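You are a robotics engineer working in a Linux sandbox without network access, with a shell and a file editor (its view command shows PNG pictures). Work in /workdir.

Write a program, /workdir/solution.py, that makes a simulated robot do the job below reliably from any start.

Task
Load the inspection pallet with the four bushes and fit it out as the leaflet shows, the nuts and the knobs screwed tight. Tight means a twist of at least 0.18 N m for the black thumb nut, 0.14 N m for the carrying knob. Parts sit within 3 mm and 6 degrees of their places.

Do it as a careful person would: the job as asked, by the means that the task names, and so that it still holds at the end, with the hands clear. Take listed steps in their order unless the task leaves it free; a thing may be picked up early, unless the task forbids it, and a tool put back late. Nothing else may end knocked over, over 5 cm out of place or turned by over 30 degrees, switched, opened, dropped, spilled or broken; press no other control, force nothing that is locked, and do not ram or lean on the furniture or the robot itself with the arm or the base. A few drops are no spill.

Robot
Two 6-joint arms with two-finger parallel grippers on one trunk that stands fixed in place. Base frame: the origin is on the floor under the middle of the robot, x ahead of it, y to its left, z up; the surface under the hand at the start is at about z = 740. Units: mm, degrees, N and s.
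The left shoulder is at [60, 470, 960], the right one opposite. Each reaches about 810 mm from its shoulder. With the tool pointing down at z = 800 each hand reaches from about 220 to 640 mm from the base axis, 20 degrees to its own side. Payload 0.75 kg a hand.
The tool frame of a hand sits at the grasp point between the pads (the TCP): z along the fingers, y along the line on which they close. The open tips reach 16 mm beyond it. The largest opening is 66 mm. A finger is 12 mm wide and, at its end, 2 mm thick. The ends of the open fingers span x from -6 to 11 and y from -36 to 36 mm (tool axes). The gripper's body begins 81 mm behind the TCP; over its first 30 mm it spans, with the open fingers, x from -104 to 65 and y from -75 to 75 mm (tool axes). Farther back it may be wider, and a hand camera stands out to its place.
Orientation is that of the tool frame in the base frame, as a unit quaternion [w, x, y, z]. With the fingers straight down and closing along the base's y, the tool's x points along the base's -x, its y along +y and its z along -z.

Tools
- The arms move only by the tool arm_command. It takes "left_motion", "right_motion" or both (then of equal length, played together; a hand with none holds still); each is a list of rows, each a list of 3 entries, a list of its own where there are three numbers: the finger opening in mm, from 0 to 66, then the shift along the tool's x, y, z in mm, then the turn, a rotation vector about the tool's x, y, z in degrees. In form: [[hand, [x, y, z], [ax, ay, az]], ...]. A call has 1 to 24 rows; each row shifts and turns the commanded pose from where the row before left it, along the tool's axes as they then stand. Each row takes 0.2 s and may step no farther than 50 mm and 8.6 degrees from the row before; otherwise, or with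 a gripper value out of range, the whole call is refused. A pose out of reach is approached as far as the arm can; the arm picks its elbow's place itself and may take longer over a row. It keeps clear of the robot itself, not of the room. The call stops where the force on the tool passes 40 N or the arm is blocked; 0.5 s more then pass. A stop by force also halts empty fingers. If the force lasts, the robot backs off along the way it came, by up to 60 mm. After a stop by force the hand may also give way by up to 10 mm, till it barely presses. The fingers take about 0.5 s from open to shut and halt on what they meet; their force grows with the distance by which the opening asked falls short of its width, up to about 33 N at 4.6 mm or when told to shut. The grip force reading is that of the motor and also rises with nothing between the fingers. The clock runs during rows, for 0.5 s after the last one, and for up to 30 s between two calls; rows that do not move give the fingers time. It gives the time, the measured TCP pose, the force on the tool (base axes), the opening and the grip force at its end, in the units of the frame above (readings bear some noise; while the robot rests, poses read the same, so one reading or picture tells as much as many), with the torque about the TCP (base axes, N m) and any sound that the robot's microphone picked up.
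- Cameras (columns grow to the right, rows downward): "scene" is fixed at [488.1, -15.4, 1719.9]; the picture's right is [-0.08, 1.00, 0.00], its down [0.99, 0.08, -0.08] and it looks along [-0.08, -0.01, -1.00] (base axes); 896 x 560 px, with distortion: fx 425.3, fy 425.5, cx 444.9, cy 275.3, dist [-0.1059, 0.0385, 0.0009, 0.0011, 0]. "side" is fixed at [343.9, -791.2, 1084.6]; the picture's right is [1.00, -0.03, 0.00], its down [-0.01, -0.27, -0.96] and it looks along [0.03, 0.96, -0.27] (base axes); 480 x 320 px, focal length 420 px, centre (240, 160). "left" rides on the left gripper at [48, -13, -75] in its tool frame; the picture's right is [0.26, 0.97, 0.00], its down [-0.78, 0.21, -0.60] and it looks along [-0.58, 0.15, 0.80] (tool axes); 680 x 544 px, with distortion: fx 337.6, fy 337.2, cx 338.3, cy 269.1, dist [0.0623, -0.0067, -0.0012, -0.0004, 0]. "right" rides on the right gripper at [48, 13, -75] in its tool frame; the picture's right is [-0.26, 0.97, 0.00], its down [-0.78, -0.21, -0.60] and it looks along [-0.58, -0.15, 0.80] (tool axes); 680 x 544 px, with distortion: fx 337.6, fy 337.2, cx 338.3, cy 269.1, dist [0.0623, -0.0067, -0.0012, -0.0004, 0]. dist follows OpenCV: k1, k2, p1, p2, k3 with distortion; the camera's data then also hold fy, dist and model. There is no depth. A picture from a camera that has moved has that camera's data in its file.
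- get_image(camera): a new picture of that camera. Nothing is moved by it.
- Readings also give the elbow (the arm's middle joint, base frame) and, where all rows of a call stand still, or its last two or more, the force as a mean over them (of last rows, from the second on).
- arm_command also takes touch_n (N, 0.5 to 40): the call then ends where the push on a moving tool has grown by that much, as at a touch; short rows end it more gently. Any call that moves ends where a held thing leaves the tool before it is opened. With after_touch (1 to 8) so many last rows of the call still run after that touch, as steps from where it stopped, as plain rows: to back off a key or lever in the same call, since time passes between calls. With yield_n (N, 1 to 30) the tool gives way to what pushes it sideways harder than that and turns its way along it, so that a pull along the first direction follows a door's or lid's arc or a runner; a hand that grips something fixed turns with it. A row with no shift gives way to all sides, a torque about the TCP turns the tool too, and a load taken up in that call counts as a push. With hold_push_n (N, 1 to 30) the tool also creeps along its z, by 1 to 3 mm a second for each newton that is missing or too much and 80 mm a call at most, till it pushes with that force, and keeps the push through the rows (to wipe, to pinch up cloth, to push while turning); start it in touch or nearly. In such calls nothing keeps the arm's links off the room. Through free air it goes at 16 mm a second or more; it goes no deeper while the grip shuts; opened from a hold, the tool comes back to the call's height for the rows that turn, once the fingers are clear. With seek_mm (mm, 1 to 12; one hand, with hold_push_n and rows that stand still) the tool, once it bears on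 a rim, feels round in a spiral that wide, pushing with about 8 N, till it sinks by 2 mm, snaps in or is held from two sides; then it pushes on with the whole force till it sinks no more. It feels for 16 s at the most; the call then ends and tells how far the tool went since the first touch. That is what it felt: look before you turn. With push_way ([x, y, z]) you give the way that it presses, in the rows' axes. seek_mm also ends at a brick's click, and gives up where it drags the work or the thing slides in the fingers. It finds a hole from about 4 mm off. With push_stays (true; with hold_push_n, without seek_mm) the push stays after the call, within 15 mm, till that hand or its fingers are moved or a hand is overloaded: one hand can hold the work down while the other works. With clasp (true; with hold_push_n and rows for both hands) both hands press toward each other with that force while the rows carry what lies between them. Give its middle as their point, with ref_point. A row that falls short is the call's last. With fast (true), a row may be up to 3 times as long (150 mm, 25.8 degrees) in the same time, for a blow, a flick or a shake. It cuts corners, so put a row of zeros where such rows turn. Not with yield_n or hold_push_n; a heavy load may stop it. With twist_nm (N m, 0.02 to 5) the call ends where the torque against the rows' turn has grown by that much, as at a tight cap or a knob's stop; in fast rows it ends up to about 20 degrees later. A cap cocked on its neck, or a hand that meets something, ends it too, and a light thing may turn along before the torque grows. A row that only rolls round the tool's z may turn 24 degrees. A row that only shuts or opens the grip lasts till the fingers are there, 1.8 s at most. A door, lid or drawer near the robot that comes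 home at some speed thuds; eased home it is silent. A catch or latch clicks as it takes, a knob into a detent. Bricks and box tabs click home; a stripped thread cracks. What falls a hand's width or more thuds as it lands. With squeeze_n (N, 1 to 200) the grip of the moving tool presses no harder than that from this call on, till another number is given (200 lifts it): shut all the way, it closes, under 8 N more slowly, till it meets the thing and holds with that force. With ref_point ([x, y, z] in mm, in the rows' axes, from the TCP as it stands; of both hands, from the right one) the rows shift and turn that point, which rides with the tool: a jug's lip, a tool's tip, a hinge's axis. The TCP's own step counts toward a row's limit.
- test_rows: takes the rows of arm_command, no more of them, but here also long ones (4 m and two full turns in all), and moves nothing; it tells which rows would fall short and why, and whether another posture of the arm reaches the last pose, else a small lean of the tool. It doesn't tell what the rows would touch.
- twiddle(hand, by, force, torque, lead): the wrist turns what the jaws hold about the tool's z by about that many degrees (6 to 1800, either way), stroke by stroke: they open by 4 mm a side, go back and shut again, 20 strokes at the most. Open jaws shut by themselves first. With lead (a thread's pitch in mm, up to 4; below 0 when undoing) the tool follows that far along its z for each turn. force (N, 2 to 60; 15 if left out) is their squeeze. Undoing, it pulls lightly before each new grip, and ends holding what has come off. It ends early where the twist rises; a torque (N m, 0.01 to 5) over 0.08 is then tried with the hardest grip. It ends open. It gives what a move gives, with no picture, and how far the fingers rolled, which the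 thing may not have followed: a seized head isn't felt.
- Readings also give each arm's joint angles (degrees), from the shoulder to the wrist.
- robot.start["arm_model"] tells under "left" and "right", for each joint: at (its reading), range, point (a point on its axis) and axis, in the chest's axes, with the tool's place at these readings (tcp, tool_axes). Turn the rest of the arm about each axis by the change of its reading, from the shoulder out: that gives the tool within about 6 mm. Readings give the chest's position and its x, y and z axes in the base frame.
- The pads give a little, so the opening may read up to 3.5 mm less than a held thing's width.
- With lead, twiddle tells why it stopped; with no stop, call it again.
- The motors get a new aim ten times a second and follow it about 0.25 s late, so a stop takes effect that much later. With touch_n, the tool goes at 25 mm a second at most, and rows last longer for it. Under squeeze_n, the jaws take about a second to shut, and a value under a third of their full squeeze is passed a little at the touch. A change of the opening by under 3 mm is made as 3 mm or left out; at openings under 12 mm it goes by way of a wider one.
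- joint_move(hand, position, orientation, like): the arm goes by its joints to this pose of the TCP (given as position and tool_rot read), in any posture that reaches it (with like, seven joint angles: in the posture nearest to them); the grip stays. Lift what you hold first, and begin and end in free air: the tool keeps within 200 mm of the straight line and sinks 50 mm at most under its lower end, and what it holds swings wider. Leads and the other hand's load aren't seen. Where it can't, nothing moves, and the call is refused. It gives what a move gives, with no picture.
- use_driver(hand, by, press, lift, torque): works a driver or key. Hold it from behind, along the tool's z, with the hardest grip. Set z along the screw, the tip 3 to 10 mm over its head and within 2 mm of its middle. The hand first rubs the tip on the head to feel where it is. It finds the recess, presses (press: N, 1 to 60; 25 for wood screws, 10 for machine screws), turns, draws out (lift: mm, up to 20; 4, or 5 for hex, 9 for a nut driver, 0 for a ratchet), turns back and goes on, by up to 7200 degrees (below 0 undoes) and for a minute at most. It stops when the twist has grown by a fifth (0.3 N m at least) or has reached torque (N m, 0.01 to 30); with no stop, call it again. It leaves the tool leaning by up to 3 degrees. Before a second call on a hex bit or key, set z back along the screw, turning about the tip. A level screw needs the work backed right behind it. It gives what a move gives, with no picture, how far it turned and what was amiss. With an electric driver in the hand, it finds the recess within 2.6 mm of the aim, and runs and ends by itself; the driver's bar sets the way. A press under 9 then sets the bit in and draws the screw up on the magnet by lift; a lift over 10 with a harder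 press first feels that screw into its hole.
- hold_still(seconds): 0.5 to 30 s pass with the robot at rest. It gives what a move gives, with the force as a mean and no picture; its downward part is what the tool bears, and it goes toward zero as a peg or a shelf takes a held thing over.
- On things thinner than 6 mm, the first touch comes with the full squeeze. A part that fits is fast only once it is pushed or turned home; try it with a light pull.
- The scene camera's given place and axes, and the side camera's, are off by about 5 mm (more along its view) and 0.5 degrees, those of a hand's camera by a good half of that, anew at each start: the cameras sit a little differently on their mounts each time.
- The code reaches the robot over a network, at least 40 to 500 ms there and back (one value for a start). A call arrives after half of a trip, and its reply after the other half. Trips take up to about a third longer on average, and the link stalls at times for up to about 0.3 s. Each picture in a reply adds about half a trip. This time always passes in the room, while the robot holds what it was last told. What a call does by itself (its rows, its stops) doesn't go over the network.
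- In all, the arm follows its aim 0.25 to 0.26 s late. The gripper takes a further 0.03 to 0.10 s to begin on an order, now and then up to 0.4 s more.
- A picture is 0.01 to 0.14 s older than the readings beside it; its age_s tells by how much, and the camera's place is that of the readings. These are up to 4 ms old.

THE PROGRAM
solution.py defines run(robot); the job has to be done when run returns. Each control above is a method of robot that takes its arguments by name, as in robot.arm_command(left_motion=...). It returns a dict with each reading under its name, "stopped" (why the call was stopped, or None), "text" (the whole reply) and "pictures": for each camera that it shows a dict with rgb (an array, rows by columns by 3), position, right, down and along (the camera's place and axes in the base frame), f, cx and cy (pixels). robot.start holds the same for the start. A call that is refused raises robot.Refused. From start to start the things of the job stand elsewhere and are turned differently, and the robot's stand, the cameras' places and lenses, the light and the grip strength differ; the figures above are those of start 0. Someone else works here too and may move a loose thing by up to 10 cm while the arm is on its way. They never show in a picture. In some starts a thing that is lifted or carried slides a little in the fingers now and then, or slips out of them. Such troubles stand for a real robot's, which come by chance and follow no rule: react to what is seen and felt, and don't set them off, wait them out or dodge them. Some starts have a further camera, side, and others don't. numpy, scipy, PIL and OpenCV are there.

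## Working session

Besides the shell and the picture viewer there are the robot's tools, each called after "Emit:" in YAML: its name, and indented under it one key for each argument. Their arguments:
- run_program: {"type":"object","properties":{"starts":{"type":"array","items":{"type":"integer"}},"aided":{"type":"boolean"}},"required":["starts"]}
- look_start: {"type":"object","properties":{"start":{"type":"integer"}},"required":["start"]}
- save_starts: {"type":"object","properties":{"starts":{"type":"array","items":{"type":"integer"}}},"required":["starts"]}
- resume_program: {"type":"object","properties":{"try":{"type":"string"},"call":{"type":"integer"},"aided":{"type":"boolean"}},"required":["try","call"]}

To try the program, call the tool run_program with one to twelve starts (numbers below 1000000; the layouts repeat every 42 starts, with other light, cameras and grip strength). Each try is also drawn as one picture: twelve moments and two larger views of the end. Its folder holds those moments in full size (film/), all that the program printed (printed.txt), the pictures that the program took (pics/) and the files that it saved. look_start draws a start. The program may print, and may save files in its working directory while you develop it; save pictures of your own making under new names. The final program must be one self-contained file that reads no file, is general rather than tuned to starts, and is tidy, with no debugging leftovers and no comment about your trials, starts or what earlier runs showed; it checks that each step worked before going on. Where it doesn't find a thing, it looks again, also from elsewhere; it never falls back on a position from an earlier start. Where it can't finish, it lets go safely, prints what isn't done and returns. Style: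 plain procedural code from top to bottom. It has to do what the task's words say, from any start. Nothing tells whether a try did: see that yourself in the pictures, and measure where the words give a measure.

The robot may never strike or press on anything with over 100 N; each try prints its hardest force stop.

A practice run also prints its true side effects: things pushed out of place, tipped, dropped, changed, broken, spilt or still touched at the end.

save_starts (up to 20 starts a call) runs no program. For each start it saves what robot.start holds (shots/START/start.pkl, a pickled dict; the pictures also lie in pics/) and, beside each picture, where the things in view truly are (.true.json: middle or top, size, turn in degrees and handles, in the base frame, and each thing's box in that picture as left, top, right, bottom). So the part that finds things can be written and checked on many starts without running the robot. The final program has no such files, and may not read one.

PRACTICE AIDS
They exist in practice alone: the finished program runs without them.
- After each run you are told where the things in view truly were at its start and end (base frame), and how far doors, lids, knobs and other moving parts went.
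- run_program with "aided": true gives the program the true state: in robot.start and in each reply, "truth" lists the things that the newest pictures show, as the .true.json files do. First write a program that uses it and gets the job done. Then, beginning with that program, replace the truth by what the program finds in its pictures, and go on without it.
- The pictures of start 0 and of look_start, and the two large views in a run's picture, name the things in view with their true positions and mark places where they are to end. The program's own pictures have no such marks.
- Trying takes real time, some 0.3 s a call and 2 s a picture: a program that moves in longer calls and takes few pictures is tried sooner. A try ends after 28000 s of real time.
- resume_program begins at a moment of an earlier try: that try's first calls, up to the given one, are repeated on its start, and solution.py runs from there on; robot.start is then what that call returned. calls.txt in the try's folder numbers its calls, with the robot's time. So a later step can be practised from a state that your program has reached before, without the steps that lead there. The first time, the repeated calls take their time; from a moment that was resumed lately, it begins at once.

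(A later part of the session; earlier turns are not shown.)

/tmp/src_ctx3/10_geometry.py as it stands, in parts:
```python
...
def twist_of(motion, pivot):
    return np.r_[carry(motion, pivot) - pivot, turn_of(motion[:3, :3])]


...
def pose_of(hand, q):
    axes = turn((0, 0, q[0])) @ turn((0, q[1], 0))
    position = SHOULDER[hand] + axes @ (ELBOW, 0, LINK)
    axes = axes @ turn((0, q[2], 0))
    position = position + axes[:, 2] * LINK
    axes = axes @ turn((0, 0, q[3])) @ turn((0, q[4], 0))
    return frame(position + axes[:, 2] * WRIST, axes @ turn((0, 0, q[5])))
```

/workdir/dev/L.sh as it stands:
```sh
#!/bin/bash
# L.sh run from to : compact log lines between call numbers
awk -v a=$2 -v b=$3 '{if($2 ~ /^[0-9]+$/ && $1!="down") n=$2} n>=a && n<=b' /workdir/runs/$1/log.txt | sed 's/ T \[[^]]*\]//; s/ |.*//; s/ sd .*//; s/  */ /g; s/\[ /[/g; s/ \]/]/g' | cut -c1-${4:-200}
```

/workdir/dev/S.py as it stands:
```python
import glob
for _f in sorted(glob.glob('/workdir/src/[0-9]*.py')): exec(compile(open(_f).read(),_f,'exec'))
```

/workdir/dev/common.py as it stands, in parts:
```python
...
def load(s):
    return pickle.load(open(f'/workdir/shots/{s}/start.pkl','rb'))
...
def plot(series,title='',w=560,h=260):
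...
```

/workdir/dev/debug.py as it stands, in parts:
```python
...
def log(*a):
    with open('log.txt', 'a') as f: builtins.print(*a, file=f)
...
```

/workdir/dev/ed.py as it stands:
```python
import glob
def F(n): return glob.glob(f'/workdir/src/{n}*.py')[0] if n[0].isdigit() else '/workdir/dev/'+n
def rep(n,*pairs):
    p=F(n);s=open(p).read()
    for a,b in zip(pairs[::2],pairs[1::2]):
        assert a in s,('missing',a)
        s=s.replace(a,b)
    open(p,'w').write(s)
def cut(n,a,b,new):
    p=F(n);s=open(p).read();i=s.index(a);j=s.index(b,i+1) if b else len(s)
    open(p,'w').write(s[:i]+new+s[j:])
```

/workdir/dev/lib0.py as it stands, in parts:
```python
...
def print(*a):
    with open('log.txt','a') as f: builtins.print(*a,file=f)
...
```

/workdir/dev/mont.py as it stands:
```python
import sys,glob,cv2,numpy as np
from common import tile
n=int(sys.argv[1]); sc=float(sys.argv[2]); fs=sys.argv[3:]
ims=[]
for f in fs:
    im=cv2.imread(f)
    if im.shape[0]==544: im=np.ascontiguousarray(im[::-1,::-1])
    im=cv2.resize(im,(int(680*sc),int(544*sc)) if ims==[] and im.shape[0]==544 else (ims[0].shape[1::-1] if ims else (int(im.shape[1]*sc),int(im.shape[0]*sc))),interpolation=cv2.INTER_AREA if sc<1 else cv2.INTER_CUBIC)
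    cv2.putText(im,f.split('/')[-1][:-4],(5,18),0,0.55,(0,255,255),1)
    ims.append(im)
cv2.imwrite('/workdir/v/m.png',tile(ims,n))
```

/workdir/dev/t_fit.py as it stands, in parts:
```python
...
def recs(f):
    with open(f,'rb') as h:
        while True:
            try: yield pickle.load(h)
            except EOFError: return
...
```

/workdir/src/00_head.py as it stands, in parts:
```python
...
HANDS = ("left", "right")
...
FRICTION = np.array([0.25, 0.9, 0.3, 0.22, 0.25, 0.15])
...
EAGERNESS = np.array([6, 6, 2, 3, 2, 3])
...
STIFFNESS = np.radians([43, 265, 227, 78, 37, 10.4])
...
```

```bash
cd /workdir; R=runs/021_start; python3 dev/mont.py 3 0.75 ${R}17/o0031.jpg ${R}17/o0327.jpg ${R}6/o0043.jpg ${R}6/o0468.jpg ${R}1/o0038.jpg ${R}13/o1048.jpg; for x in "6 43" "6 97" "6 468" "1 38" "13 1048"; do set -- $x; bash dev/L.sh 021_start$1 $2 $2 150 | grep fit; done
```

```text
 fit 43 track_held [-0.34 0.11 0.52 0.47 0.12 -0.33] hits 73 share 0.50
 fit 43 track_held [-0.08 0.03 0.12 0.03 0.09 -0.02] hits 80 share 0.55
 fit 97 track_held [0.01 0.03 -0.12 0.58 -0.14 -0.16] hits 73 share 0.52
 fit 97 track_held [0.01 0.02 -0.14 0.66 -0.18 -0.17] hits 74 share 0.52
 fit 468 track_held [-0.07 0.12 0.09 0.12 -0.04 -0.03] hits 35 share 0.56
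 fit 468 track_held [-0.45 0.23 0.76 -1.3 -0.83 0.18] hits 37 share 0.58
 fit 38 track_held [-0.44 0.1 0.41 -0.1 3.85 0.09] hits 79 share 0.54
 fit 38 track_held [-0.43 0.11 0.41 -0.14 4.1 0.1] hits 80 share 0.55
 fit 1048 track_part [13.96 2.42 -0.71 0.02 -0.03 -0.] hits 42 share 0.46
```

View /workdir/v/m.png

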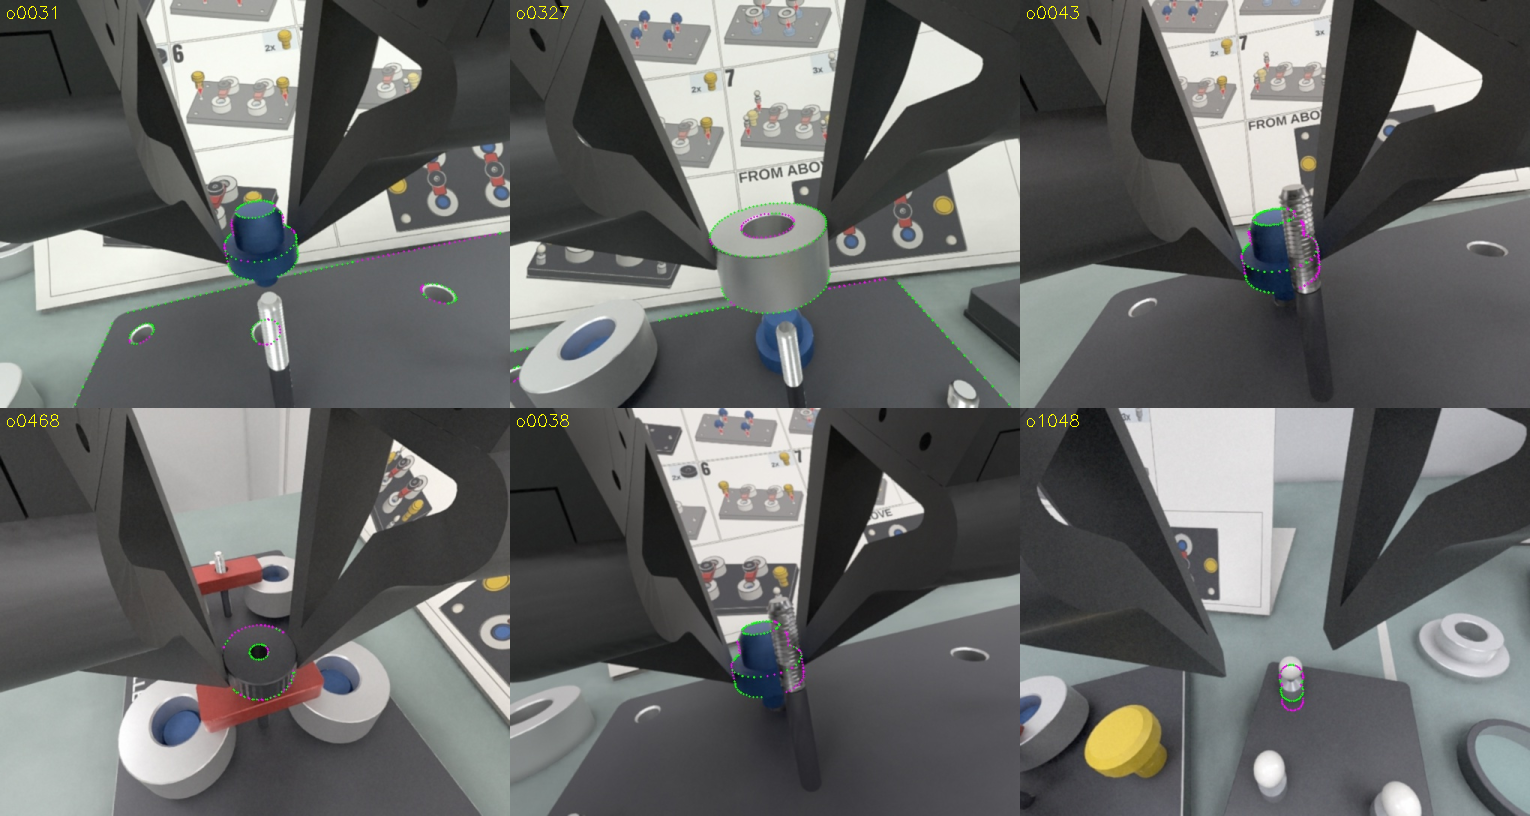

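```bash
cd /workdir; for d in runs/*; do n=$(grep -c "^SPLAN\|^PLAN" $d/log.txt 2>/dev/null); k=$(grep "left the tool" $d/log.txt 2>/dev/null | grep '!' | awk '{printf "%s ", $2}'); [ -n "$n" ] && [ "$n" != 0 ] && echo -n "$(basename $d):$n[$k] "; done; echo; bash dev/L.sh 021_start17 455 465 250 | grep -v "fit "; ls runs/021_start17 | grep -v "^o0\|^job"; bash dev/L.sh 021_start2 276 280 150| grep -v "fit "; bash dev/L.sh 021_start2 545 564 130 | grep -v "fit "
```

```text
007_start2:4[] 007_start25:1[] 007_start37:1[] 010_start2:10[] 010_start25:10[] 010_start37:5[] 011_start2:4[] 020_start13:7[] 020_start14:7[] 020_start25:7[] 020_start35:4[] 020_start44:6[] 021_start1:134[573 ] 021_start13:19[1040 ] 021_start14:48[397 455 523 ] 021_start17:12[459 ] 021_start2:16[279 419 540 ] 021_start35:17[709 ] 021_start37:18[480 ] 021_start6:18[587 ] 
 go 455 r [309.9 -67.8 748.6] miss [0.83 -0.19 0.37] rot 0.2 F [0.2 0.6 -2.2] g 37.8/0
 grip 456 0 F [0.4 0.4 0.7] g 24.8/32
 go 457 r [309.5 -68.6 770.3] miss [-1.06 -1.13 -4.1] rot 0.3 F [0.6 1.5 -0.5] g 24.8/32
 go 458 r [310.5 -67.4 872.8] miss [-0.35 0.97 -0.39] rot 0.3 F [1.9 4.8 0.5] g 24.8/32
 ! 459 arm_command stopped in row 11 (right hand): the held thing left the tool; the commanded pose is now the measured one ['stopped in row 11 (right hand): the held thing left the tool; the commanded pose is now the measured one']
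 go 459 r [480.1 -54.1 853.5] miss [1.57 1.88 -14.67] rot 1.0 F [0.1 1. -0.8] g 0.0/25
S TROUBLE 459 the right arm was stopped: stopped in row 11 (right hand): the held thing left the tool; the commanded pose is now the measured one
 grip 460 14.0 F [2.9 2.8 0.3] g 13.9/0
 go 461 r [478.5 -56.1 892.8] miss [-1.84 -0.33 0.22] rot 0.3 F [-4.5 -2.6 -0.6] g 13.9/0
 push 463 r [257.8 -648. 958.] miss [1.05 -0.43 7.57] rot 1.6 F [2.1 -0.4 -2.6] g 13.9/0
SURVEY 464 [476.42 -11.54 -85.5] [('nut', [423.0, 201.0], 0.2), ('knob', [351.0, -117.0], 0.1), ('knob', [288.0, -158.0], 0.1), ('ball', [520.0, -182.0], 0.1), ('ball', [474.0, -243.0], 0.1), ('ball', [467.0, -190.0], 0.1)] [(array([573., -27.]), 0, 
END 464 sim 794 real 1283
calls.txt
film
film.png
fits.pkl
log.txt
moves.pkl
pics
printed.txt
solution.py
 go 276 r [474.1 21. 757.7] miss [-0.36 0.16 1.81] rot 0.2 F [4.1 4.5 -1.4] g 56.0/0
 grip 277 0 F [0. -0.2 -0.1] g 43.2/20
 go 278 r [474.4 20.8 777.8] miss [1.43 2.38 7.52] rot 0.8 F [-1.1 -0.6 -2.1] g 43.2/20
 ! 279 arm_command stopped in row 5 (right hand): the held thing left the tool; the commanded pose is now the measured one ['stopped in row 5 (right h
 go 279 r [473. 18.5 872.7] miss [1.74 1.68 45.02] rot 0.9 F [-3. -3.6 -1.1] g 0.0/15
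S TROUBLE 279 the right arm was stopped: stopped in row 5 (right hand): the held thing left the tool; the commanded pose is now the measured one
 grip 280 14.0 F [1.6 2.8 0.5] g 14.0/0
 go 545 r [369.9 -535.6 834.] miss [2.57 -8.48 4.06] rot 1.3 F [0.1 0.6 -3.2] g 54.0/0
 part knob True [372.61 -536.89 739.08] on pallet [297.02 -108.19 -21.92]
 go 547 r [372.6 -536.9 793.1] miss [2.76 -4.24 0.23] rot 0.9 F [-0.8 0.2 -1.1] g 40.0/0
 part knob True [372.47 -536.61 739.16] on pallet [296.72 -108.29 -21.84]
 go 549 r [372.4 -536.6 793.2] miss [-2.22 -1.72 0.14] rot 0.7 F [2.5 -0.9 -2.5] g 40.0/0
 go 550 r [372.5 -536.6 793.2] miss [1.1 -2.05 0.02] rot 0.5 F [-0.6 -0.8 -1.2] g 40.0/0
 go 551 r [372.5 -536.6 774.2] miss [-4.71 0.07 -5.02] rot 1.3 F [0.4 -1.3 0.7] g 40.0/0
 go 552 r [372.5 -536.6 771.2] miss [5.12 -1.07 5.03] rot 1.4 F [-0.7 -0.8 -2.8] g 40.0/0
 go 553 r [372.4 -536.6 771.3] miss [2.02 -2.34 0.34] rot 0.6 F [-0.9 -0.2 -0.6] g 40.0/0
 go 554 r [372.5 -536.6 771.2] miss [-0.7 -1.66 -0.01] rot 0.3 F [-1. 0.5 -0.7] g 40.0/0
 go 555 r [372.5 -536.6 771.2] miss [-1.23 0.23 0.08] rot 0.3 F [3.1 -0.8 -0.9] g 40.0/0
 grip 556 0 F [-1.1 -0.1 -1.3] g 0.0/16
 grip 557 40 F [1.7 -0.4 -0.2] g 40.0/0
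 grip 558 0 F [2.3 -0.6 -0.4] g 0.0/16
 grip 559 40 F [0.7 0.3 -0.4] g 40.0/0
 go 560 r [372.5 -536.6 771.2] miss [-0.13 -0.37 -0.02] rot 0.1 F [-1.3 -1.2 -0.8] g 40.0/0
 grip 561 0 F [0.7 0. -0.7] g 0.0/15
 grip 562 40 F [-0.8 -0.1 -0.3] g 40.0/0
 grip 563 0 F [0.8 -0.6 -0.4] g 0.0/15
 grip 564 40 F [1.4 0.2 0.4] g 40.0/0
S TROUBLE 564 the fingers did not close on the knob
```

```bash
cd /workdir; python3 - <<'E'
import re,glob
for s in (14,37,35,13,6,1):
    out=[];kind=''
    for l in open(f'runs/021_start{s}/log.txt'):
        if l.startswith('SPLAN'): kind=l.split()[2]
        if l.startswith('S strokes'): out.append('\n%d %s lean/range %s | '%(s,kind,l.split()[2:]))
        if l.startswith('S run'): out.append('%d'%round(100*float(re.search(r'tw (\S+)',l)[1])))
        if l.startswith('S tight'): out.append('t%d'%round(100*sum(map(float,re.search(r'\[(.*?)\]',l)[1].split()))/3))
    print(' '.join(out))
E
grep SURVEY runs/021_start17/log.txt | cut -c1-50;  grep SURVEY runs/021_start37/log.txt | cut -c1-420 | sed -n '1p;4p'; grep SURVEY runs/021_start37/log.txt | head -1 | cut -c420-700
```

```text
14 nut lean/range ['32', '110.0'] |  9 3 
14 knob lean/range ['0', '295.0'] |  -1 5 3 9 5 6 6 -1 4 5 2 6 8 -2 3 5 -7 -1 4 -2 14 t28 t31 t29 t13 t24 t36 t24 t21 t25 t35 t24 t16

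37 nut lean/range ['28', '140.0'] |  3 5 -3 0 5 -4 
37 nut lean/range ['32', '100.0'] |  7 10 
37 knob lean/range ['0', '295.0'] |  2 -4 3 0 -1 5 4 -6 2 7 -7 3 7 -4 1 3 -5 5 1 -1 25 t32 t27 t11 t21 t26 t16 t13 t31 t30 t18 t18 t26

35 nut lean/range ['0', '295.0'] |  -3 2 8 0 8 -1 0 -4 -1 -2 1 0 0 -1 -3 2 4 1 5 7 27 t18 t17 t19 t12 t17 t14 t17 t22 t15 t13 t18 t23 
35 nut lean/range ['0', '295.0'] |  -1 4 6 1 4 -2 -1 1 8 t5 t2 t5 t3 t1 t6 t5 t-3 t1 t0 t1 t-3 
35 knob lean/range ['0', '295.0'] |  0 10 4 3 6 6 10 -1 3 11 -7 7 6 4 0 1 1 2 1 7 28 t21 t39 t47 t25 t18 t43 t49 t23 t25 t40 t48 t33

13 nut lean/range ['0', '295.0'] |  0 0 0 0 -2 -4 8 -1 3 3 -4 0 8 -2 -8 6 -3 -4 9 -8 8 t9 t11 t21 t14 t13 t9 t8 t13 t14 t7 t16 t20 
13 nut lean/range ['24', '150.0'] |  17 -4 9 t6 t7 t6 t1 t6 t7 t9 t8 t7 t9 t6 t8 
13 knob lean/range ['0', '295.0'] |  1 2 5 7 4 3 8 0 -1 6 -3 1 0 6 -1 6 2 6 3 3 28 t25 t41 t44 t35 t18 t42 t49 t33 t26 t42 t48 t35 
13 knob lean/range ['24', '120.0'] |  6 11 -14 -2 -1 3 -1 -11 -6 -7 -13 -2 4 -9 -6 -10 2 6 3 7 29 4 7

6 nut lean/range ['8', '210.0'] |  -4 3 -3 4 -1 0 -7 2 -1 2 -3 -1 0 0 0 0 4 -1 2 17 t-2 
6 nut lean/range ['32', '115.0'] |  -13 -3 -7 -6 -9 -5 -4 -1 1 -2 -9 -4 -11 0 -8 1 -2 -7 25 t18 t10 t7 t14 t10 t9 t0 t9 t20 t5 t9 t16 
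6 knob lean/range ['0', '295.0'] |  0 1 5 -2 2 -2 0 1 2 -3 0 3 4 5 0 1 -3 2 3 7 43 t41 t50 t40 t37 t50 t59 t44 t41 t46 t56 t30 t24 
6 knob lean/range ['28', '130.0'] |  -4 -10 -2 2 -10 0 -3 -2 2 -1 -2 3 2 1 -13 -10 -7 -7 -12 -3 -12 -7 -8 -2 -21 -3 -17 -14 -16 -7 -6 -6 5 18 t13 t19 t35 t43 t45 t12 t43 t39 t24 t19 t40 t45

1 nut lean/range ['12', '175.0'] |  1 4 -2 3 -6 0 2 3 3 1 -6 1 -8 -6 -2 0 -9 -3 -8 -1 -4 2 -4 9 t5 t6 t9 t-1 t-1 
1 nut lean/range ['20', '150.0'] |  0 -5 0 3 -2 2 1 -1 1 2 -1 -3 0 4 -6 -1 -1 -2 -3 -2 -8 0 -2 -1 -7 -3 -3 -1 11 t8 t9 t10 t9 t7 t10 t6 t8 t10 t9 t8 t9 
1 knob lean/range ['0', '295.0'] |  5 0 4 8 5 1 5 2 3 7 -2 -2 5 -3 -2 10 1 -1 5 -6 33 t26 t41 t52 t33 t22 t42 t45 t34 t26 t40 t48 t34 
1 knob lean/range ['0', '295.0'] |  2 5 0 3 -7 6 1 0 -3 3 -4 2 7 4 1 3 3 1 2 2 19 t37 t20 t31 t40 t35 t25 t37 t44 t38 t36 t28 t51
SURVEY 4 [476.42 -11.54 -85.5 ] [('mandrel', [359.
SURVEY 35 [476.42 -11.54 -85.5 ] [('mandrel', [366
SURVEY 212 [476.42 -11.54 -85.5 ] [('bush', [496.0
SURVEY 331 [476.42 -11.54 -85.5 ] [('clamp', [329.
SURVEY 338 [476.42 -11.54 -85.5 ] [('clamp', [329.
SURVEY 345 [476.42 -11.54 -85.5 ] [('clamp', [329.
SURVEY 464 [476.42 -11.54 -85.5 ] [('nut', [423.0,
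SURVEY 4 [ 608.56 -110.68  -97.5 ] [('mandrel', [526.0, -289.0], 0.2), ('mandrel', [472.0, -295.0], 0.2), ('mandrel', [479.0, -348.0], 0.4), ('mandrel', [533.0, -341.0], 0.4), ('bush', [593.0, 115.0], 0.0), ('bush', [482.0, 142.0], 0.1), ('bush', [478.0, -22.0], 0.2), ('bush', [405.0, -225.0], 0.2), ('clamp', [516.0, 71.0], 0.1), ('clamp', [384.0, -102.0], 0.6), ('nut', [409.0, 52.0], 0.0), ('nut', [365.0, -22.0], 0.
SURVEY 724 [ 589.79 -120.84 -102.  ] [('bush', [714.0, -435.0], 2.0), ('knob', [484.0, -96.0], 0.2), ('ball', [588.0, -337.0], 0.1), ('ball', [580.0, -283.0], 0.1), ('ball', [634.0, -276.0], 0.2)] [(array([754., -65.]), -11, 403), (array([ 629., -766.]), 0, 151), (array([ 614., -585.]), -1, 178)]
.0), ('knob', [478.0, -180.0], 0.1), ('knob', [402.0, -402.0], 0.1), ('ball', [633.0, -275.0], 0.1), ('ball', [588.0, -337.0], 0.2), ('ball', [579.0, -282.0], 0.3)] [(array([754., -66.]), -11, 418), (array([ 629., -766.]), 0, 151), (array([ 615., -584.]), 0, 180)]
```

```bash
cd /workdir; python3 - <<'E'
import glob,cv2,numpy as np
ims=[]
for s in (17,37,2,14):
    f=sorted(glob.glob(f'runs/021_start{s}/pics/*scene*.png'),key=lambda p:int(p.split('/')[-1].split('_')[0]))[-1]
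    im=cv2.imread(f)[170:400,170:600];ims.append(cv2.resize(im,None,fx=1.8,fy=1.8,interpolation=cv2.INTER_CUBIC));print(f)
cv2.imwrite('v/m.png',np.vstack([np.hstack(ims[:2]),np.hstack(ims[2:])]))
E
```

```text
runs/021_start17/pics/512_scene.png
runs/021_start37/pics/804_scene.png
runs/021_start2/pics/630_scene.png
runs/021_start14/pics/1950_scene.png
```

View /workdir/v/m.png

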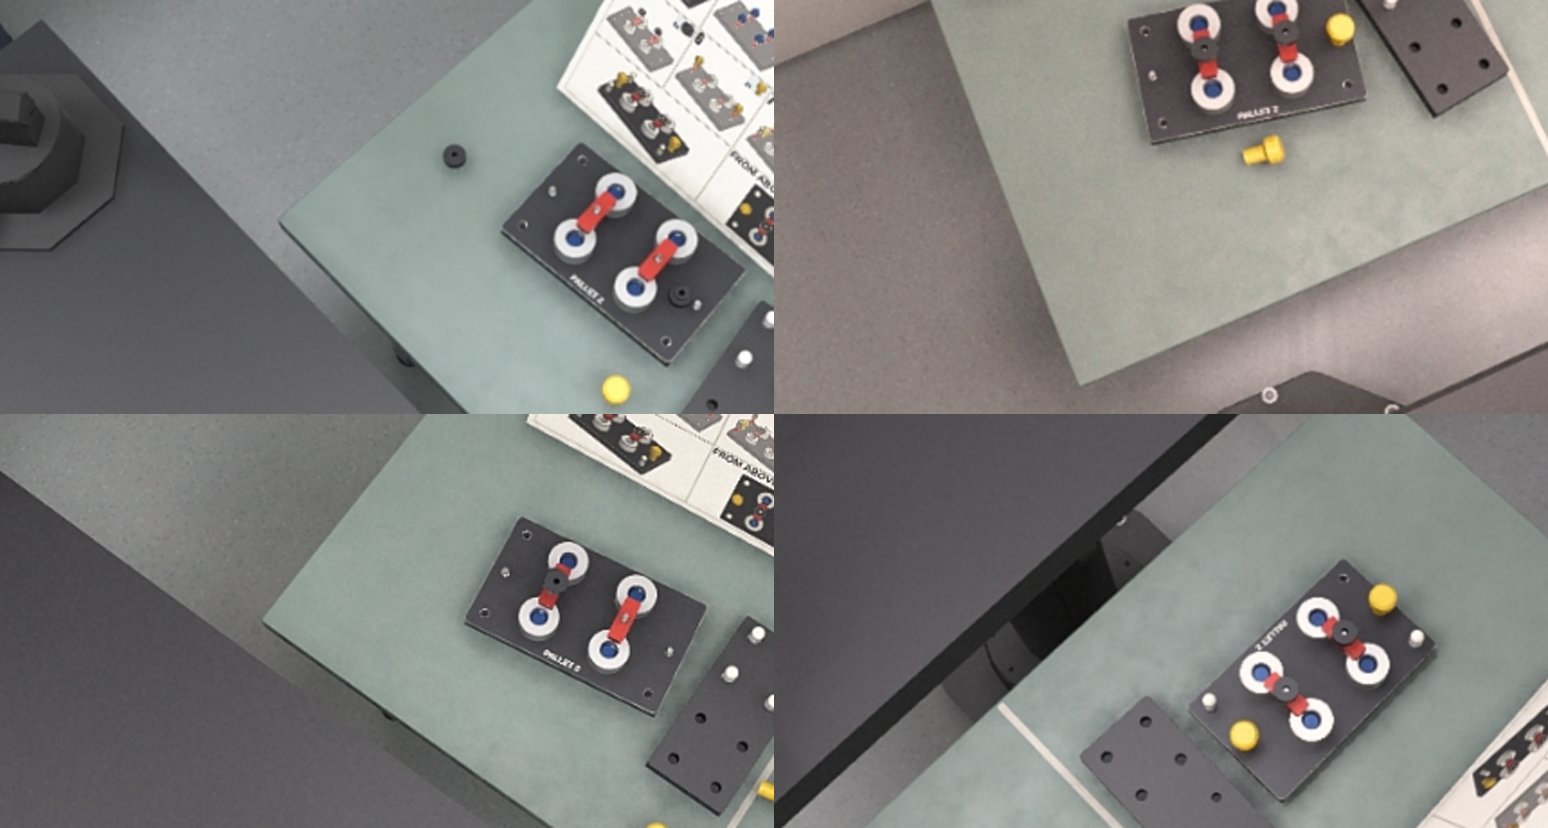

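```bash
cd /workdir; cat > dev/tw.py <<'E'
import re,sys
for r in sys.argv[1:]:
    out=[];kind=''
    for l in open(f'/workdir/runs/{r}/log.txt'):
        y=re.search(r'(-?[\d.]+) *\] yaw (\S+)',l); y='%s@%s'%(y[2],y[1].rstrip('.')) if y and float(y[1])>-5 else ''
        if 'PLAN' in l[:5]: kind=l.split()[2]; out.append('\n%s %s'%(r,kind)) if kind=='nut' else 0
        if kind!='nut' or not y: continue
        if l.startswith('S put'): out.append('put '+y)
        if l.startswith('S run'): out.append('%d:%s'%(round(100*float(re.search(r'tw (\S+)',l)[1])),y))
        if l.startswith('S tight'): out.append('t%d:%s'%(round(100*sum(map(float,re.search(r'\[(.*?)\]',l)[1].split()))/3),y))
    print(' '.join(out))
E
python3 dev/tw.py 021_start13 021_start1 021_start6; for r in 015_start2 016_start2 017_start2 018_start44 018_start86 019_start2; do echo $r; grep -c . runs/$r/log.txt; done; grep -n "nut" runs/021_start13/printed.txt | head; ls runs/021_start13/pics | tail -3; python3 -c "
import json,glob
f=sorted(glob.glob('/workdir/shots/2/pics/*scene.true.json'))[0]
for t in json.load(open(f)) if isinstance(json.load(open(f)),list) else json.load(open(f))['things']:
    if 'nut' in t['name'] or 'knob' in t['name']: print(t)
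"
```

```text
021_start13 nut put 27@6 0:116@5 0:17@5 0:-81@5 0:-178@4 -2:83@4 -4:-15@4 8:-113@3 -1:143@3 3:44@3 3:-54@3 -4:-153@2 0:108@2 8:11@2 -2:-87@2 -8:174@1 6:77@1 -3:-22@1 -4:-120@0 9:142@0 -8:40@0 8:-23@0 t9:-25@0 t11:-26@0 t21:-28@0 t14:-29@0 t13:-30@0 t9:-31@0 t8:-32@0 t13:-33@0 t14:-34@0 t7:-34@0 t16:-35@0 t20:-36@0 
021_start13 nut

021_start1 nut 
021_start1 nut put -74@6 0:118@5 -5:42@5 0:-30@5 3:-105@5 -2:-179@5 2:108@4 1:36@4 -1:-39@4 1:-107@4 2:178@4 -1:104@3 -3:29@3 0:-41@3 4:-115@3 -6:171@2 -1:95@2 -1:21@2 -2:-54@2 -3:-129@2 -2:156@1 -8:86@1 0:11@1 -2:-64@1 -1:-139@1 -7:146@0 -3:72@0 -3:-2@0 -1:-75@0 11:-124@0 t8:-125@0 t9:-127@0 t10:-128@0 t9:-130@0 t7:-131@0 t10:-132@0 t6:-132@0 t8:-133@0 t10:-135@0 t9:-135@0 t8:-137@0 t9:-137@0

021_start6 nut 
021_start6 nut put -122@6 -13:46@5 -3:-52@5 -7:-163@5 -6:83@4 -9:-34@4 -5:-148@4 -4:96@3 -1:-21@3 1:-135@3 -2:109@2 -9:-8@2 -4:-122@2 -11:123@2 0:7@1 -8:-109@1 1:136@1 -2:26@0 -7:-84@0 25:-170@0 t18:-173@0 t10:-174@0 t7:-176@0 t14:-178@0 t10:-179@0 t9:-180@0 t0:179@0 t9:178@0 t20:176@0 t5:175@0 t9:175@0 t16:174@0
015_start2
101
016_start2
56
017_start2
116
018_start44
6
018_start86
6
019_start2
122
987_right.png
994_right.json
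994_right.png
{'name': 'black thumb nut', 'centre': [417.0, -56.0, 747.0], 'size': [26.0, 26.0, 14.0], 'yaw': -21.0, 'tilt': 0, 'foot_top_z': [740.0, 754.0], 'box': [414, 237, 427, 250]}
{'name': 'carrying knob', 'centre': [372.0, -536.0, 760.0], 'size': [28.0, 28.0, 40.0], 'yaw': -126.0, 'tilt': 0, 'foot_top_z': [740.0, 780.0], 'box': [603, 389, 619, 404]}
```

```bash
cd /workdir; grep "S tight" runs/021_start13/log.txt | head -12 | cut -c1-135; grep "S tight" runs/021_start35/log.txt | head -12 | cut -c1-100; ls runs | head -30 | tr '\n' ' '; grep -h "nut" runs/01[1-4]*/log.txt | grep -i "put\|first" | cut -c1-200 | head; sed -n '1,200p' runs/017_start2/log.txt | grep -v "fit\|go \|push\|pallet\|part\|grip" | cut -c1-150 | awk 'NR%2==0' | head -30
```

```text
S tight 517 [0.09 0.06 0.11] F [4.3 2.8 0.1] T [-0.05  0.08  0.11] g 24.6/32 TRUE [-1.  -0.1  0. ] yaw -25 tilt 0 cl -90 pal 496 -84 -8
S tight 520 [0.16 0.09 0.08] F [ 5.1  2.8 -0.7] T [-0.12  0.13  0.08] g 24.6/32 TRUE [-1.  -0.1  0. ] yaw -26 tilt 0 cl -90 pal 496 -84
S tight 523 [0.27 0.2  0.17] F [4.1 2.5 0.3] T [-0.07  0.07  0.17] g 24.3/32 TRUE [ 0.  -0.2  0. ] yaw -28 tilt 0 cl -90 pal 496 -84 -8
S tight 526 [0.2  0.12 0.11] F [-3.3 -3.1  0.4] T [ 0.16 -0.09  0.11] g 24.6/32 TRUE [0.1 0.8 0. ] yaw -29 tilt 0 cl -90 pal 495 -84 -8
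S tight 534 [0.15 0.13 0.12] F [ 4.7  1.4 -0.4] T [-0.13  0.09  0.12] g 24.6/32 TRUE [0.1 0.8 0. ] yaw -30 tilt 0 cl -89 pal 495 -84 -8
S tight 537 [0.14 0.06 0.08] F [-2.3 -2.   0.6] T [ 0.14 -0.03  0.08] g 24.6/31 TRUE [0.1 0.8 0. ] yaw -31 tilt 0 cl -89 pal 495 -84 -8
S tight 540 [0.11 0.08 0.05] F [3.9 2.3 0.3] T [-0.08  0.13  0.05] g 24.3/32 TRUE [ 0.  -0.2  0. ] yaw -32 tilt 0 cl -89 pal 495 -84 -8
S tight 543 [0.15 0.13 0.12] F [ 4.   2.8 -0.9] T [0.1  0.18 0.12] g 24.6/32 TRUE [ 0.  -0.2  0. ] yaw -33 tilt 0 cl -90 pal 495 -84 -8
S tight 551 [0.17 0.15 0.1 ] F [4.4 2.5 1.9] T [-0.11  0.11  0.1 ] g 24.6/32 TRUE [ 0.  -0.2  0. ] yaw -34 tilt 0 cl -89 pal 495 -84 -8
S tight 554 [0.06 0.09 0.05] F [-6.2 -5.2 -1.5] T [ 0.09 -0.07  0.05] g 24.6/32 TRUE [ 0.  -0.2  0. ] yaw -34 tilt 0 cl -89 pal 495 -84
S tight 557 [0.2  0.17 0.1 ] F [-1.7 -2.1  0.1] T [ 0.07 -0.01  0.1 ] g 24.6/32 TRUE [ 0.  -0.2  0. ] yaw -35 tilt 0 cl -89 pal 495 -84
S tight 560 [0.23 0.22 0.16] F [1.1 0.5 0.1] T [0.1  0.27 0.15] g 24.6/32 TRUE [ 0.  -0.2  0. ] yaw -36 tilt 0 cl -90 pal 495 -84 -87
S tight 462 [0.2  0.17 0.17] F [-0.4 -0.9  1.2] T [-0.01  0.09  0.17] g 24.6/32 TRUE [ -0.    0.5 -1
S tight 465 [0.19 0.15 0.17] F [-2.4 -1.7 -0.7] T [ 0.01 -0.07  0.17] g 24.6/33 TRUE [ -0.    0.5 -1
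S tight 468 [0.22 0.17 0.19] F [ 1.2 -0.8 -3. ] T [ 0.14 -0.1   0.19] g 24.4/33 TRUE [ -0.    0.5 -1
S tight 471 [0.19 0.12 0.05] F [-1.   0.7 -2.7] T [ 0.04 -0.16  0.05] g 24.6/33 TRUE [ -0.    0.5 -1
S tight 485 [0.2  0.17 0.14] F [ 3.8  2.6 -0.1] T [-0.08  0.06  0.14] g 24.4/32 TRUE [ -0.    0.5 -1
S tight 488 [0.2  0.13 0.1 ] F [ 0.1  0.6 -3.5] T [-0.02 -0.09  0.1 ] g 24.6/32 TRUE [ -0.    0.5 -1
S tight 491 [0.18 0.19 0.15] F [ 1.8  1.3 -1.7] T [-0.05 -0.09  0.15] g 24.6/34 TRUE [ -0.    0.5 -1
S tight 494 [0.3  0.18 0.17] F [-0.4  0.  -3.5] T [ 0.08 -0.21  0.17] g 24.4/33 TRUE [ -0.    0.5 -1
S tight 503 [0.17 0.13 0.14] F [2.9 2.9 0.8] T [-0.19  0.12  0.14] g 24.9/33 TRUE [ -0.    0.5 -10. 
S tight 506 [0.11 0.13 0.15] F [1.7 1.6 0. ] T [0.21 0.19 0.16] g 24.4/33 TRUE [ -0.    0.5 -10. ] y
S tight 509 [0.18 0.19 0.17] F [0.8 1.4 1.2] T [-0.22  0.05  0.16] g 24.6/33 TRUE [ -0.    0.5 -10. 
S tight 512 [0.25 0.24 0.19] F [ 1.7  0.8 -0.4] T [-0.18  0.05  0.19] g 24.6/33 TRUE [ -0.    0.5 -1
002_start1 004_start0 005_start1 005_start17 005_start25 006_start11 006_start27 006_start6 007_start2 007_start25 007_start37 008_start2 008_start25 009_start25 010_start2 010_start25 010_start37 011_start2 012_start2 013_start2 014_start2 015_start2 016_start2 017_start2 018_start44 018_start86 019_start2 020_start13 020_start14 020_start25 PLAN nut right cost 12 lean 0 take 49 put 36 [419. -57. 740.] -> [-42.   0.  40.] 0.5s
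PLAN nut right cost 22 lean 0 take 37 put 26 [ 309. -282.  740.] -> [42.  0. 40.] 0.1s
S first 376 599.1 [-38.23   0.19  64.3 ] F [-1.3 -2.2  0.5] T [-0.08  0.18  0.03] g 24.8/20 lead [ 0.41  0.15 -0.59 -0.1  -0.66  0.43] J6 118.4 [('pallet', [453.0, -228.0, 777.0], -88.0, 0), ('mb nut'
S 486 [-42.4  -0.8  61.5] Tz 0.00 g 24.8 lead 0.34 J6 38.1 [([451.0, -186.0, 808.0], 21.0)]
S shut x 0 z 10 lean 0 497 [-42.5  -0.3  60.7] Tz -0.01 g 24.8 lead -0.12 J6 -1.2 [([451.0, -185.0, 808.0], 21.0)]
S shut x 0 z 10 lean 0 508 [-41.9  -0.5  60.3] Tz -0.01 g 24.7 lead 0.02 J6 -1.8 [([451.0, -185.0, 808.0], -22.0)]
S stop 0.05 509 [-42.1  -0.5  60.4] Tz -0.10 g 25.0 lead 0.00 J6 37.3 [([451.0, -185.0, 808.0], -60.0)]
   ! 518 arm_command stopped in row 9 (right hand): the torque grew by the amount asked; the commanded pose is now the measured one ['stopped in row 9
S shut x 0 z 10 lean 0 522 [-41.9  -1.1  60.3] Tz 0.01 g 24.8 lead 0.76 J6 -1.9 [([451.0, -185.0, 808.0], -72.0)]
S stop 0.14 523 [-42.1  -1.3  60.3] Tz 0.01 g 25.0 lead 0.00 J6 21.1 [([451.0, -185.0, 808.0], -83.0)]
S no stop 0.17 [0.12 0.11 0.09 0.06 0.04 0.06] 534 [-42.4  -0.8  60.5] Tz 0.06 g 25.0 lead 0.60 J6 23.0 [([451.0, -185.0, 808.0], -88.0)]
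S no stop 0.17 [ 0.08  0.06  0.04  0.03 -0.03  0.01] 546 [-42.1  -0.6  60.6] Tz 0.01 g 25.0 lead 0.43 J6 22.8 [([451.0, -185.0, 808.0], -90.0)]
S no stop 0.2 [0.1  0.09 0.06 0.04 0.06 0.03] 556 [-42.4  -0.3  60.4] Tz 0.03 g 24.6 lead 0.80 J6 21.9 [([451.0, -185.0, 808.0], -93.0)]
S no stop 0.2 [0.12 0.08 0.11 0.06 0.04 0.06] 572 [-42.5   0.5  60.8] Tz 0.06 g 24.6 lead 0.92 J6 21.9 [([451.0, -185.0, 808.0], -95.0)]
S no stop 0.23 [0.12 0.12 0.02 0.08 0.06 0.08] 584 [-42.3   0.2  60. ] Tz 0.08 g 24.8 lead 0.85 J6 21.5 [([451.0, -185.0, 808.0], -96.0)]
S no stop 0.23 [0.12 0.09 0.03 0.07 0.03 0.07] 595 [-42.4  -0.9  59.9] Tz 0.07 g 24.8 lead 0.69 J6 22.2 [([451.0, -185.0, 808.0], -98.0)]
S no stop 0.26 [0.11 0.02 0.06 0.01 0.06 0.04] 605 [-42.5  -0.1  60.4] Tz 0.04 g 24.8 lead 0.66 J6 22.0 [([451.0, -185.0, 808.0], -99.0)]
S no stop 0.26 [0.11 0.04 0.01 0.01 0.03 0.03] 615 [-42.6  -0.2  60.9] Tz 0.03 g 24.8 lead 0.27 J6 22.4 [([451.0, -185.0, 808.0], -100.0)]
S zero [-0.06 -0.01  0.01  0.01  0.01  0.  ] 625 [-42.1  -0.5  59.8] Tz 0.00 g 25.0 lead 0.35 J6 -1.9 [([451.0, -185.0, 808.0], -100.0)]
S more [ 0.05  0.02  0.   -0.05 -0.02 -0.02] 639 [-42.2  -0.5  60. ] Tz -0.02 g 25.0 lead 0.46 J6 -0.9 [([451.0, -185.0, 808.0], -100.0)]
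S zero [ 0.02  0.01 -0.01  0.02  0.02  0.03] 650 [-41.8  -1.3  59.3] Tz 0.03 g 25.0 lead 0.33 J6 -1.6 [([451.0, -185.0, 808.0], -100.0)]
S more [-0.06 -0.04 -0.02 -0.02 -0.04  0.  ] 664 [-41.7  -1.5  59.4] Tz 0.00 g 25.0 lead 0.32 J6 -2.8 [([451.0, -185.0, 808.0], -99.0)]
S press 6 [-4.4 -2.6  5.6] 669 [-41.9  -1.1  60.7] Tz -0.02 g 25.0 lead 0.35 J6 -1.7 [([451.0, -185.0, 808.0], -99.0)]
S press 12 [-3.4 -1.8 10.3] 671 [-41.9  -1.   60.5] Tz 0.04 g 25.0 lead 0.28 J6 -1.7 [([451.0, -185.0, 808.0], -99.0)]
S press 18 [-1.4  0.5 11.1] 673 [-41.6  -1.5  57. ] Tz 0.02 g 25.1 lead 0.35 J6 -1.7 [([451.0, -185.0, 808.0], -99.0)]
```

```bash
cd /workdir; grep -E "^  (push|go) 87[34] " runs/021_start13/log.txt | sed 's/.*|//'; grep -E "^  (push|go) 111[67] " runs/021_start6/log.txt | sed 's/.*|//'; python3 - <<'E'
import pickle,re,numpy as np
s=pickle.load(open('shots/2/start.pkl','rb'))
for h in ('left','right'):
    m=s['arm_model'][h]; print(h,[ (j['range']) for j in (m['joints'] if 'joints' in m else m)])
for r in (35,13,6,1,14,37):
    out=[];kind=''
    for l in open(f'/workdir/runs/021_start{r}/log.txt'):
        y=re.search(r'(-?[\d.]+) *\] yaw (\S+)',l)
        if 'PLAN' in l[:5]: kind=l.split()[2]
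        if kind=='knob' and y:
            if l.startswith('S put'): y0=int(y[2]); out=[]
            if l.startswith('S run'): out.append('%d:%d'%(round(100*float(re.search(r'tw (\S+)',l)[1])),(int(y[2])-y0+180)%360-180))
    print(r,out[-3:])
E
grep -n "joint_move" -r dev/*.py runs/00*/solution.py | head -3; sed -n 1,30p dev/t_fit.py
```

```text
 [-0.81  1.28 -3.02 -0.81  2.66  0.44] 0.70 [ 55.  70.  21. -18.  83.  70.] 23
 [-0.81  1.28 -3.02 -0.81  2.66  0.44] 0.70 [ 55.  70.  21. -17.  83.  69.] 1
 [-0.35  0.22  0.21 -0.49  0.1   0.18] 1.01 [-38.  70.  25. -32.  84.  83.] 25
 [-0.35  0.22  0.21 -0.49  0.1   0.18] 1.01 [-38.  69.  27. -31.  84.  83.] 1
runs/005_start1/solution.py:71:        r=robot.joint_move(hand=h,position=list(p),orientation=[q[3],*q[:3]]); S['r']=r; S[h]=(np.array(p,float),R); show(h); print(extra(r))
runs/005_start17/solution.py:71:        r=robot.joint_move(hand=h,position=list(p),orientation=[q[3],*q[:3]]); S['r']=r; S[h]=(np.array(p,float),R); show(h); print(extra(r))
runs/005_start25/solution.py:71:        r=robot.joint_move(hand=h,position=list(p),orientation=[q[3],*q[:3]]); S['r']=r; S[h]=(np.array(p,float),R); show(h); print(extra(r))
"""refit saved views: t_fit.py who kind run..."""
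import sys,pickle,glob,json,re; sys.path.insert(0,'/workdir/dev')
exec(open('/workdir/dev/S.py').read())
from common import tile,save
np.set_printoptions(suppress=True,precision=2,linewidth=200)
def recs(f):
    with open(f,'rb') as h:
        while True:
            try: yield pickle.load(h)
            except EOFError: return
def pics(run):
    n=[int(l.split()[0]) for l in open(run+'/calls.txt') if 'get_image' in l]
    p=sorted((f for f in glob.glob(run+'/pics/*.png') if '/000_' not in f),key=lambda f:int(f.split('/')[-1].split('_')[0]))
    return dict(zip(n,p))
def picture(f): return dict(json.load(open(f[:-4]+'.json')),rgb=cv2.imread(f)[...,::-1].copy())
def views(run,who,kind):
    run='/workdir/runs/'+run.split('/')[-1];P=pics(run);seen=set()
    for r in recs(run+'/fits.pkl'):
        if r['who']==who and kind in (r['kind'],'all') and r['n'] not in seen and r['n'] in P:
            seen.add(r['n']);v=view_of(picture(P[r['n']]),r['mount'])
            for side in (1,-1):
                pts=finger_points(r['opening'],side);blot(v['hidden'],v,pts[pts[:,2]>-31],3);blot(v['hidden'],v,pts[pts[:,2]<-28],3)
            v['pose']=r['cam'];yield r,v
def crop(v,fit,tag,half=70,z=2):
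    c=project(v,fit['pose'][:3,3]+fit['pose'][:3,2]*12);M=np.array([[-z,0,z*(c[0]+half)],[0,-z,z*(c[1]+half)]])
    im=cv2.warpAffine((255*(v['rgb']/255)**.7).astype(np.uint8),M,(2*half*z,)*2,flags=cv2.INTER_CUBIC)
    if 'marks' in fit:
        for p,h in zip(fit['marks'][2],fit['marks'][1]): q=(M@(*p,1)).round().astype(int).tolist();cv2.rectangle(im,q,(q[0]+1,q[1]+1),(0,255,0) if h else (255,0,255),-1)
    cv2.putText(im,tag,(3,14),0,.45,(255,255,0));return im
if __name__=='__main__':Traceback (most recent call last):
  File "<stdin>", line 4, in <module>
TypeError: string indices must be integers, not 'str'
```

```bash
cd /workdir; cat > dev/t_mv.py <<'E'
import sys,pickle; sys.path.insert(0,'/workdir/dev')
from t_fit import *
for s in (2,37,35,6,13,14,1,17):
  M=[m for m in recs(f'/workdir/runs/021_start{s}/moves.pkl')]
  for hand in HANDS:
    m=[x for x in M if x['hand']==hand and x['learn']>0 and x['n']<400 and abs(x['F'][2])<4]
    if len(m)<40: continue
    out=[];R=[]
    for j in range(6):
        y=np.array([x['end'][j]-x['aim'][j] for x in m]);sg=np.array([np.sign(x['aim'][j]-x['rest'][j]) for x in m])
        full=np.array([abs(x['aim'][j]-x['rest'][j]) for x in m]); last=np.array([(x['path'][-1]-(x['path'][-2] if len(x['path'])>1 else x['begin']))[j] for x in m])
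        ok=(np.abs(last)*EAGERNESS[j]>FRICTION[j])&(np.sign(last)==sg)
        A=np.c_[np.ones(len(m)),-sg][ok];c=np.linalg.lstsq(A,y[ok],rcond=None)[0];r=y[ok]-A@c
        out.append('%5.2f %4.2f ±%.2f(%d)'%(c[0],c[1],1.48*np.median(np.abs(r)),ok.sum()))
    print(s,hand[0],' | '.join(out))
E
python3 dev/t_mv.py;  python3 - <<'E'
import pickle,re,numpy as np
s=pickle.load(open('/workdir/shots/2/start.pkl','rb'))
print(re.findall(r"'range': (\[.*?\])",str(s['arm_model'])))
for r in (35,13,6,1,14,37):
    out=[];kind=''
    for l in open(f'/workdir/runs/021_start{r}/log.txt'):
        y=re.search(r'(-?[\d.]+) *\] yaw (\S+)',l)
        if 'PLAN' in l[:5]: kind=l.split()[2]
        if kind=='knob' and y:
            if l.startswith('S put'): y0=int(y[2]); out=[]
            if l.startswith('S run'): out.append('%d:%d'%(round(100*float(re.search(r'tw (\S+)',l)[1])),(int(y[2])-y0+180)%360-180))
    print(r,out[-3:])
E
grep -E "^  go" runs/021_start13/log.txt | awk 'NR%40==0 {print $2,$3,$0}' | sed 's/  go.*|//' | cut -c1-90
```

```text
2 r -0.07 0.20 ±0.11(75) |  0.40 0.93 ±0.28(114) | -0.20 0.51 ±0.29(129) |  0.22 0.61 ±0.35(30) |  0.41 0.41 ±0.30(179) | -0.22 0.18 ±0.26(84)
37 r  0.18 0.18 ±0.10(75) |  0.99 1.00 ±0.49(97) | -0.45 0.51 ±0.63(123) |  0.50 0.34 ±0.46(84) |  0.43 0.27 ±0.37(165) | -0.17 0.29 ±0.42(129)
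35 r -0.04 0.24 ±0.14(66) |  0.82 0.87 ±0.34(115) | -0.51 0.35 ±0.42(111) |  0.02 0.40 ±0.35(49) |  0.36 0.29 ±0.33(159) | -0.11 0.06 ±0.30(89)
6 r  0.03 0.19 ±0.08(67) |  0.56 0.95 ±0.38(92) | -0.34 0.50 ±0.57(87) |  0.23 0.24 ±0.54(80) |  0.29 0.29 ±0.36(133) | -0.10 0.20 ±0.34(115)
13 r -0.04 0.21 ±0.08(79) |  0.80 1.00 ±0.36(101) | -0.74 0.43 ±0.50(113) | -0.04 0.23 ±0.30(52) |  0.64 0.39 ±0.39(155) | -0.04 0.18 ±0.24(102)
14 l  0.22 0.19 ±0.12(66) |  0.61 0.95 ±0.30(100) | -0.12 0.44 ±0.33(107) |  0.35 0.32 ±0.33(59) |  0.17 0.43 ±0.27(153) |  0.23 0.13 ±0.21(89)
1 l  0.03 0.10 ±0.07(15) |  0.63 0.96 ±0.24(41) | -0.23 0.47 ±0.36(38) |  0.21 0.20 ±0.22(17) |  0.37 0.25 ±0.32(52) |  0.02 0.32 ±0.19(36)
1 r  0.02 0.15 ±0.08(60) |  0.68 0.95 ±0.36(66) | -0.36 0.50 ±0.53(72) |  0.50 0.36 ±0.33(59) |  0.23 0.35 ±0.46(110) | -0.42 0.30 ±0.29(96)
17 l  0.06 0.19 ±0.11(22) |  0.88 0.89 ±0.36(33) | -0.49 0.55 ±0.54(42) |  0.42 0.22 ±0.30(30) |  0.24 0.55 ±0.43(49) | -0.25 0.28 ±0.25(43)
17 r  0.03 0.17 ±0.08(44) |  0.50 0.99 ±0.34(71) | -0.03 0.50 ±0.53(85) |  0.49 0.26 ±0.38(53) |  0.24 0.30 ±0.35(122) | -0.10 0.20 ±0.22(87)
['[[-175.0, 175.0]', '[[-175.0, 175.0]']
35 ['1:123', '7:25', '28:0']
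13 ['3:131', '3:33', '28:1']
6 ['3:119', '7:21', '43:0']
1 ['5:127', '-6:29', '33:0']
14 ['4:154', '-2:56', '14:0']
37 ['1:122', '-1:23', '25:0']
83 r  [-0.04  0.8  -0.82  0.14  0.52 -0.1 ] 1.38 [ 33.  21. 114.   4.  42.   2.] 5
167 r  [-0.06  0.84 -0.74  0.09  0.57 -0.03] 0.96 [39. 39. 65.  4. 75. 23.] 5
243 l  [ 0.    0.63 -0.54 -0.24  0.43  0.15] 1.11 [-34.  46.  78.  -4.  35.  -1.] 1
320 r  [-0.16  0.54 -0.45 -0.52  0.56  0.2 ] 1.25 [ 53.  26. 118.   3.  35.   7.] 1
416 r  [-0.    0.46 -0.05  0.75  0.2  -0.6 ] 1.06 [  6.  26. 118.   5.  35.   0.] 1
572 r  [ 0.04  0.05 -0.74  0.17  1.04 -0.25] 1.89 [ 48.  22. 128. -25.  33. 125.] 1
690 r  [-0.35  0.65 -1.5  -0.01  1.62  0.3 ] 0.91 [ 32.  43.  71.   4.  67. -28.] 1
845 r  [-0.94  0.74 -1.28 -0.64  1.52 -0.22] 1.25 [70. 50. 62.  3. 48.  4.] 6
934 r  [-0.58  0.31 -0.21 -0.89  0.24  0.23] 1.07 [ 43.  53.  55.  28.  65. -72.] 20
1036 r  [-0.68  0.5  -0.66 -0.94  0.39  0.32] 0.87 [ 44.  47.  69.  30.  56. -75.] 1
```

```bash
cd /workdir; cat > dev/t_mv2.py <<'E'
import sys,pickle; sys.path.insert(0,'/workdir/dev')
from t_fit import *
import matplotlib; matplotlib.use('Agg'); import matplotlib.pyplot as P
fig,ax=P.subplots(4,2,figsize=(16,10))
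def slopes(h,q):
    p=pose_of(h,q);return np.stack([twist_of(pose_of(h,q+.01*e)@inv(p),p[:3,3])/.01 for e in np.eye(6)],1)
for k,s in enumerate((13,35,37,1)):
    m=[x for x in recs(f'/workdir/runs/021_start{s}/moves.pkl') if x['hand']=='right'][:1500];Y=[]
    for x in m:
        J=slopes('right',x['end']);tau=-(np.degrees(J[:3]).T@x['F']/1000+J[3:].T@x['T'])
        qc=x['end']+tau/STIFFNESS;a=pose_of('right',x['rest'])
        Y.append(twist_of(pose_of('right',qc)@inv(a),a[:3,3]))
    Y=np.array(Y);n=[x['n'] for x in m]
    ax[k,0].plot(n,Y[:,:3],'.',ms=3);ax[k,1].plot(n,Y[:,3:],'.',ms=3);ax[k,0].set_ylim(-20,20);ax[k,1].set_ylim(-3,3);ax[k,0].grid();ax[k,1].grid()
P.tight_layout();P.savefig('/workdir/v/m.png',dpi=85)
E
python3 dev/t_mv2.py 2>&1 | tail -2
```

```text
    ^^^^^^^^^^^^^^^^^
ModuleNotFoundError: No module named 'matplotlib'
```

```bash
cd /workdir; cat >> dev/common.py <<'E'

def plot(n,Y,lim,tag='',w=760,h=200):
    import numpy as np,cv2
    im=np.full((h,w,3),255,np.uint8);n=np.array(n,float);X=((n-n.min())/(np.ptp(n)+1e-9)*(w-10)+5).astype(int)
    for g in (-.5,0,.5): cv2.line(im,(0,int(h/2-g*h/2)),(w,int(h/2-g*h/2)),(200,200,200))
    for c,y in zip([(0,0,220),(0,150,0),(220,0,0),(0,160,200),(160,0,160),(0,0,0)],np.array(Y).T):
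        for a,b in zip(X,y): cv2.circle(im,(int(a),int(np.clip(h/2-b/lim*h/2,0,h-1))),1,c,-1)
    cv2.rectangle(im,(0,0),(w-1,h-1),(0,0,0));cv2.putText(im,'%s +-%g n%d-%d'%(tag,lim,n.min(),n.max()),(4,14),0,.45,(0,0,0));return im
E
python3 - <<'E'
import sys;sys.path.insert(0,'/workdir/dev')
from ed import *
rep('t_mv2.py',"import matplotlib; matplotlib.use('Agg'); import matplotlib.pyplot as P\nfig,ax=P.subplots(4,2,figsize=(16,10))","from common import plot\nI=[]")
cut('t_mv2.py',"    ax[k,0].plot",None,"    I.append(np.hstack([plot(n,Y[:,:3],20,str(s)),plot(n,Y[:,3:],3)]))\ncv2.imwrite('/workdir/v/m.png',np.vstack(I))\n")
E
python3 dev/t_mv2.py 2>&1 | tail -2
```

```text
(no output)
```

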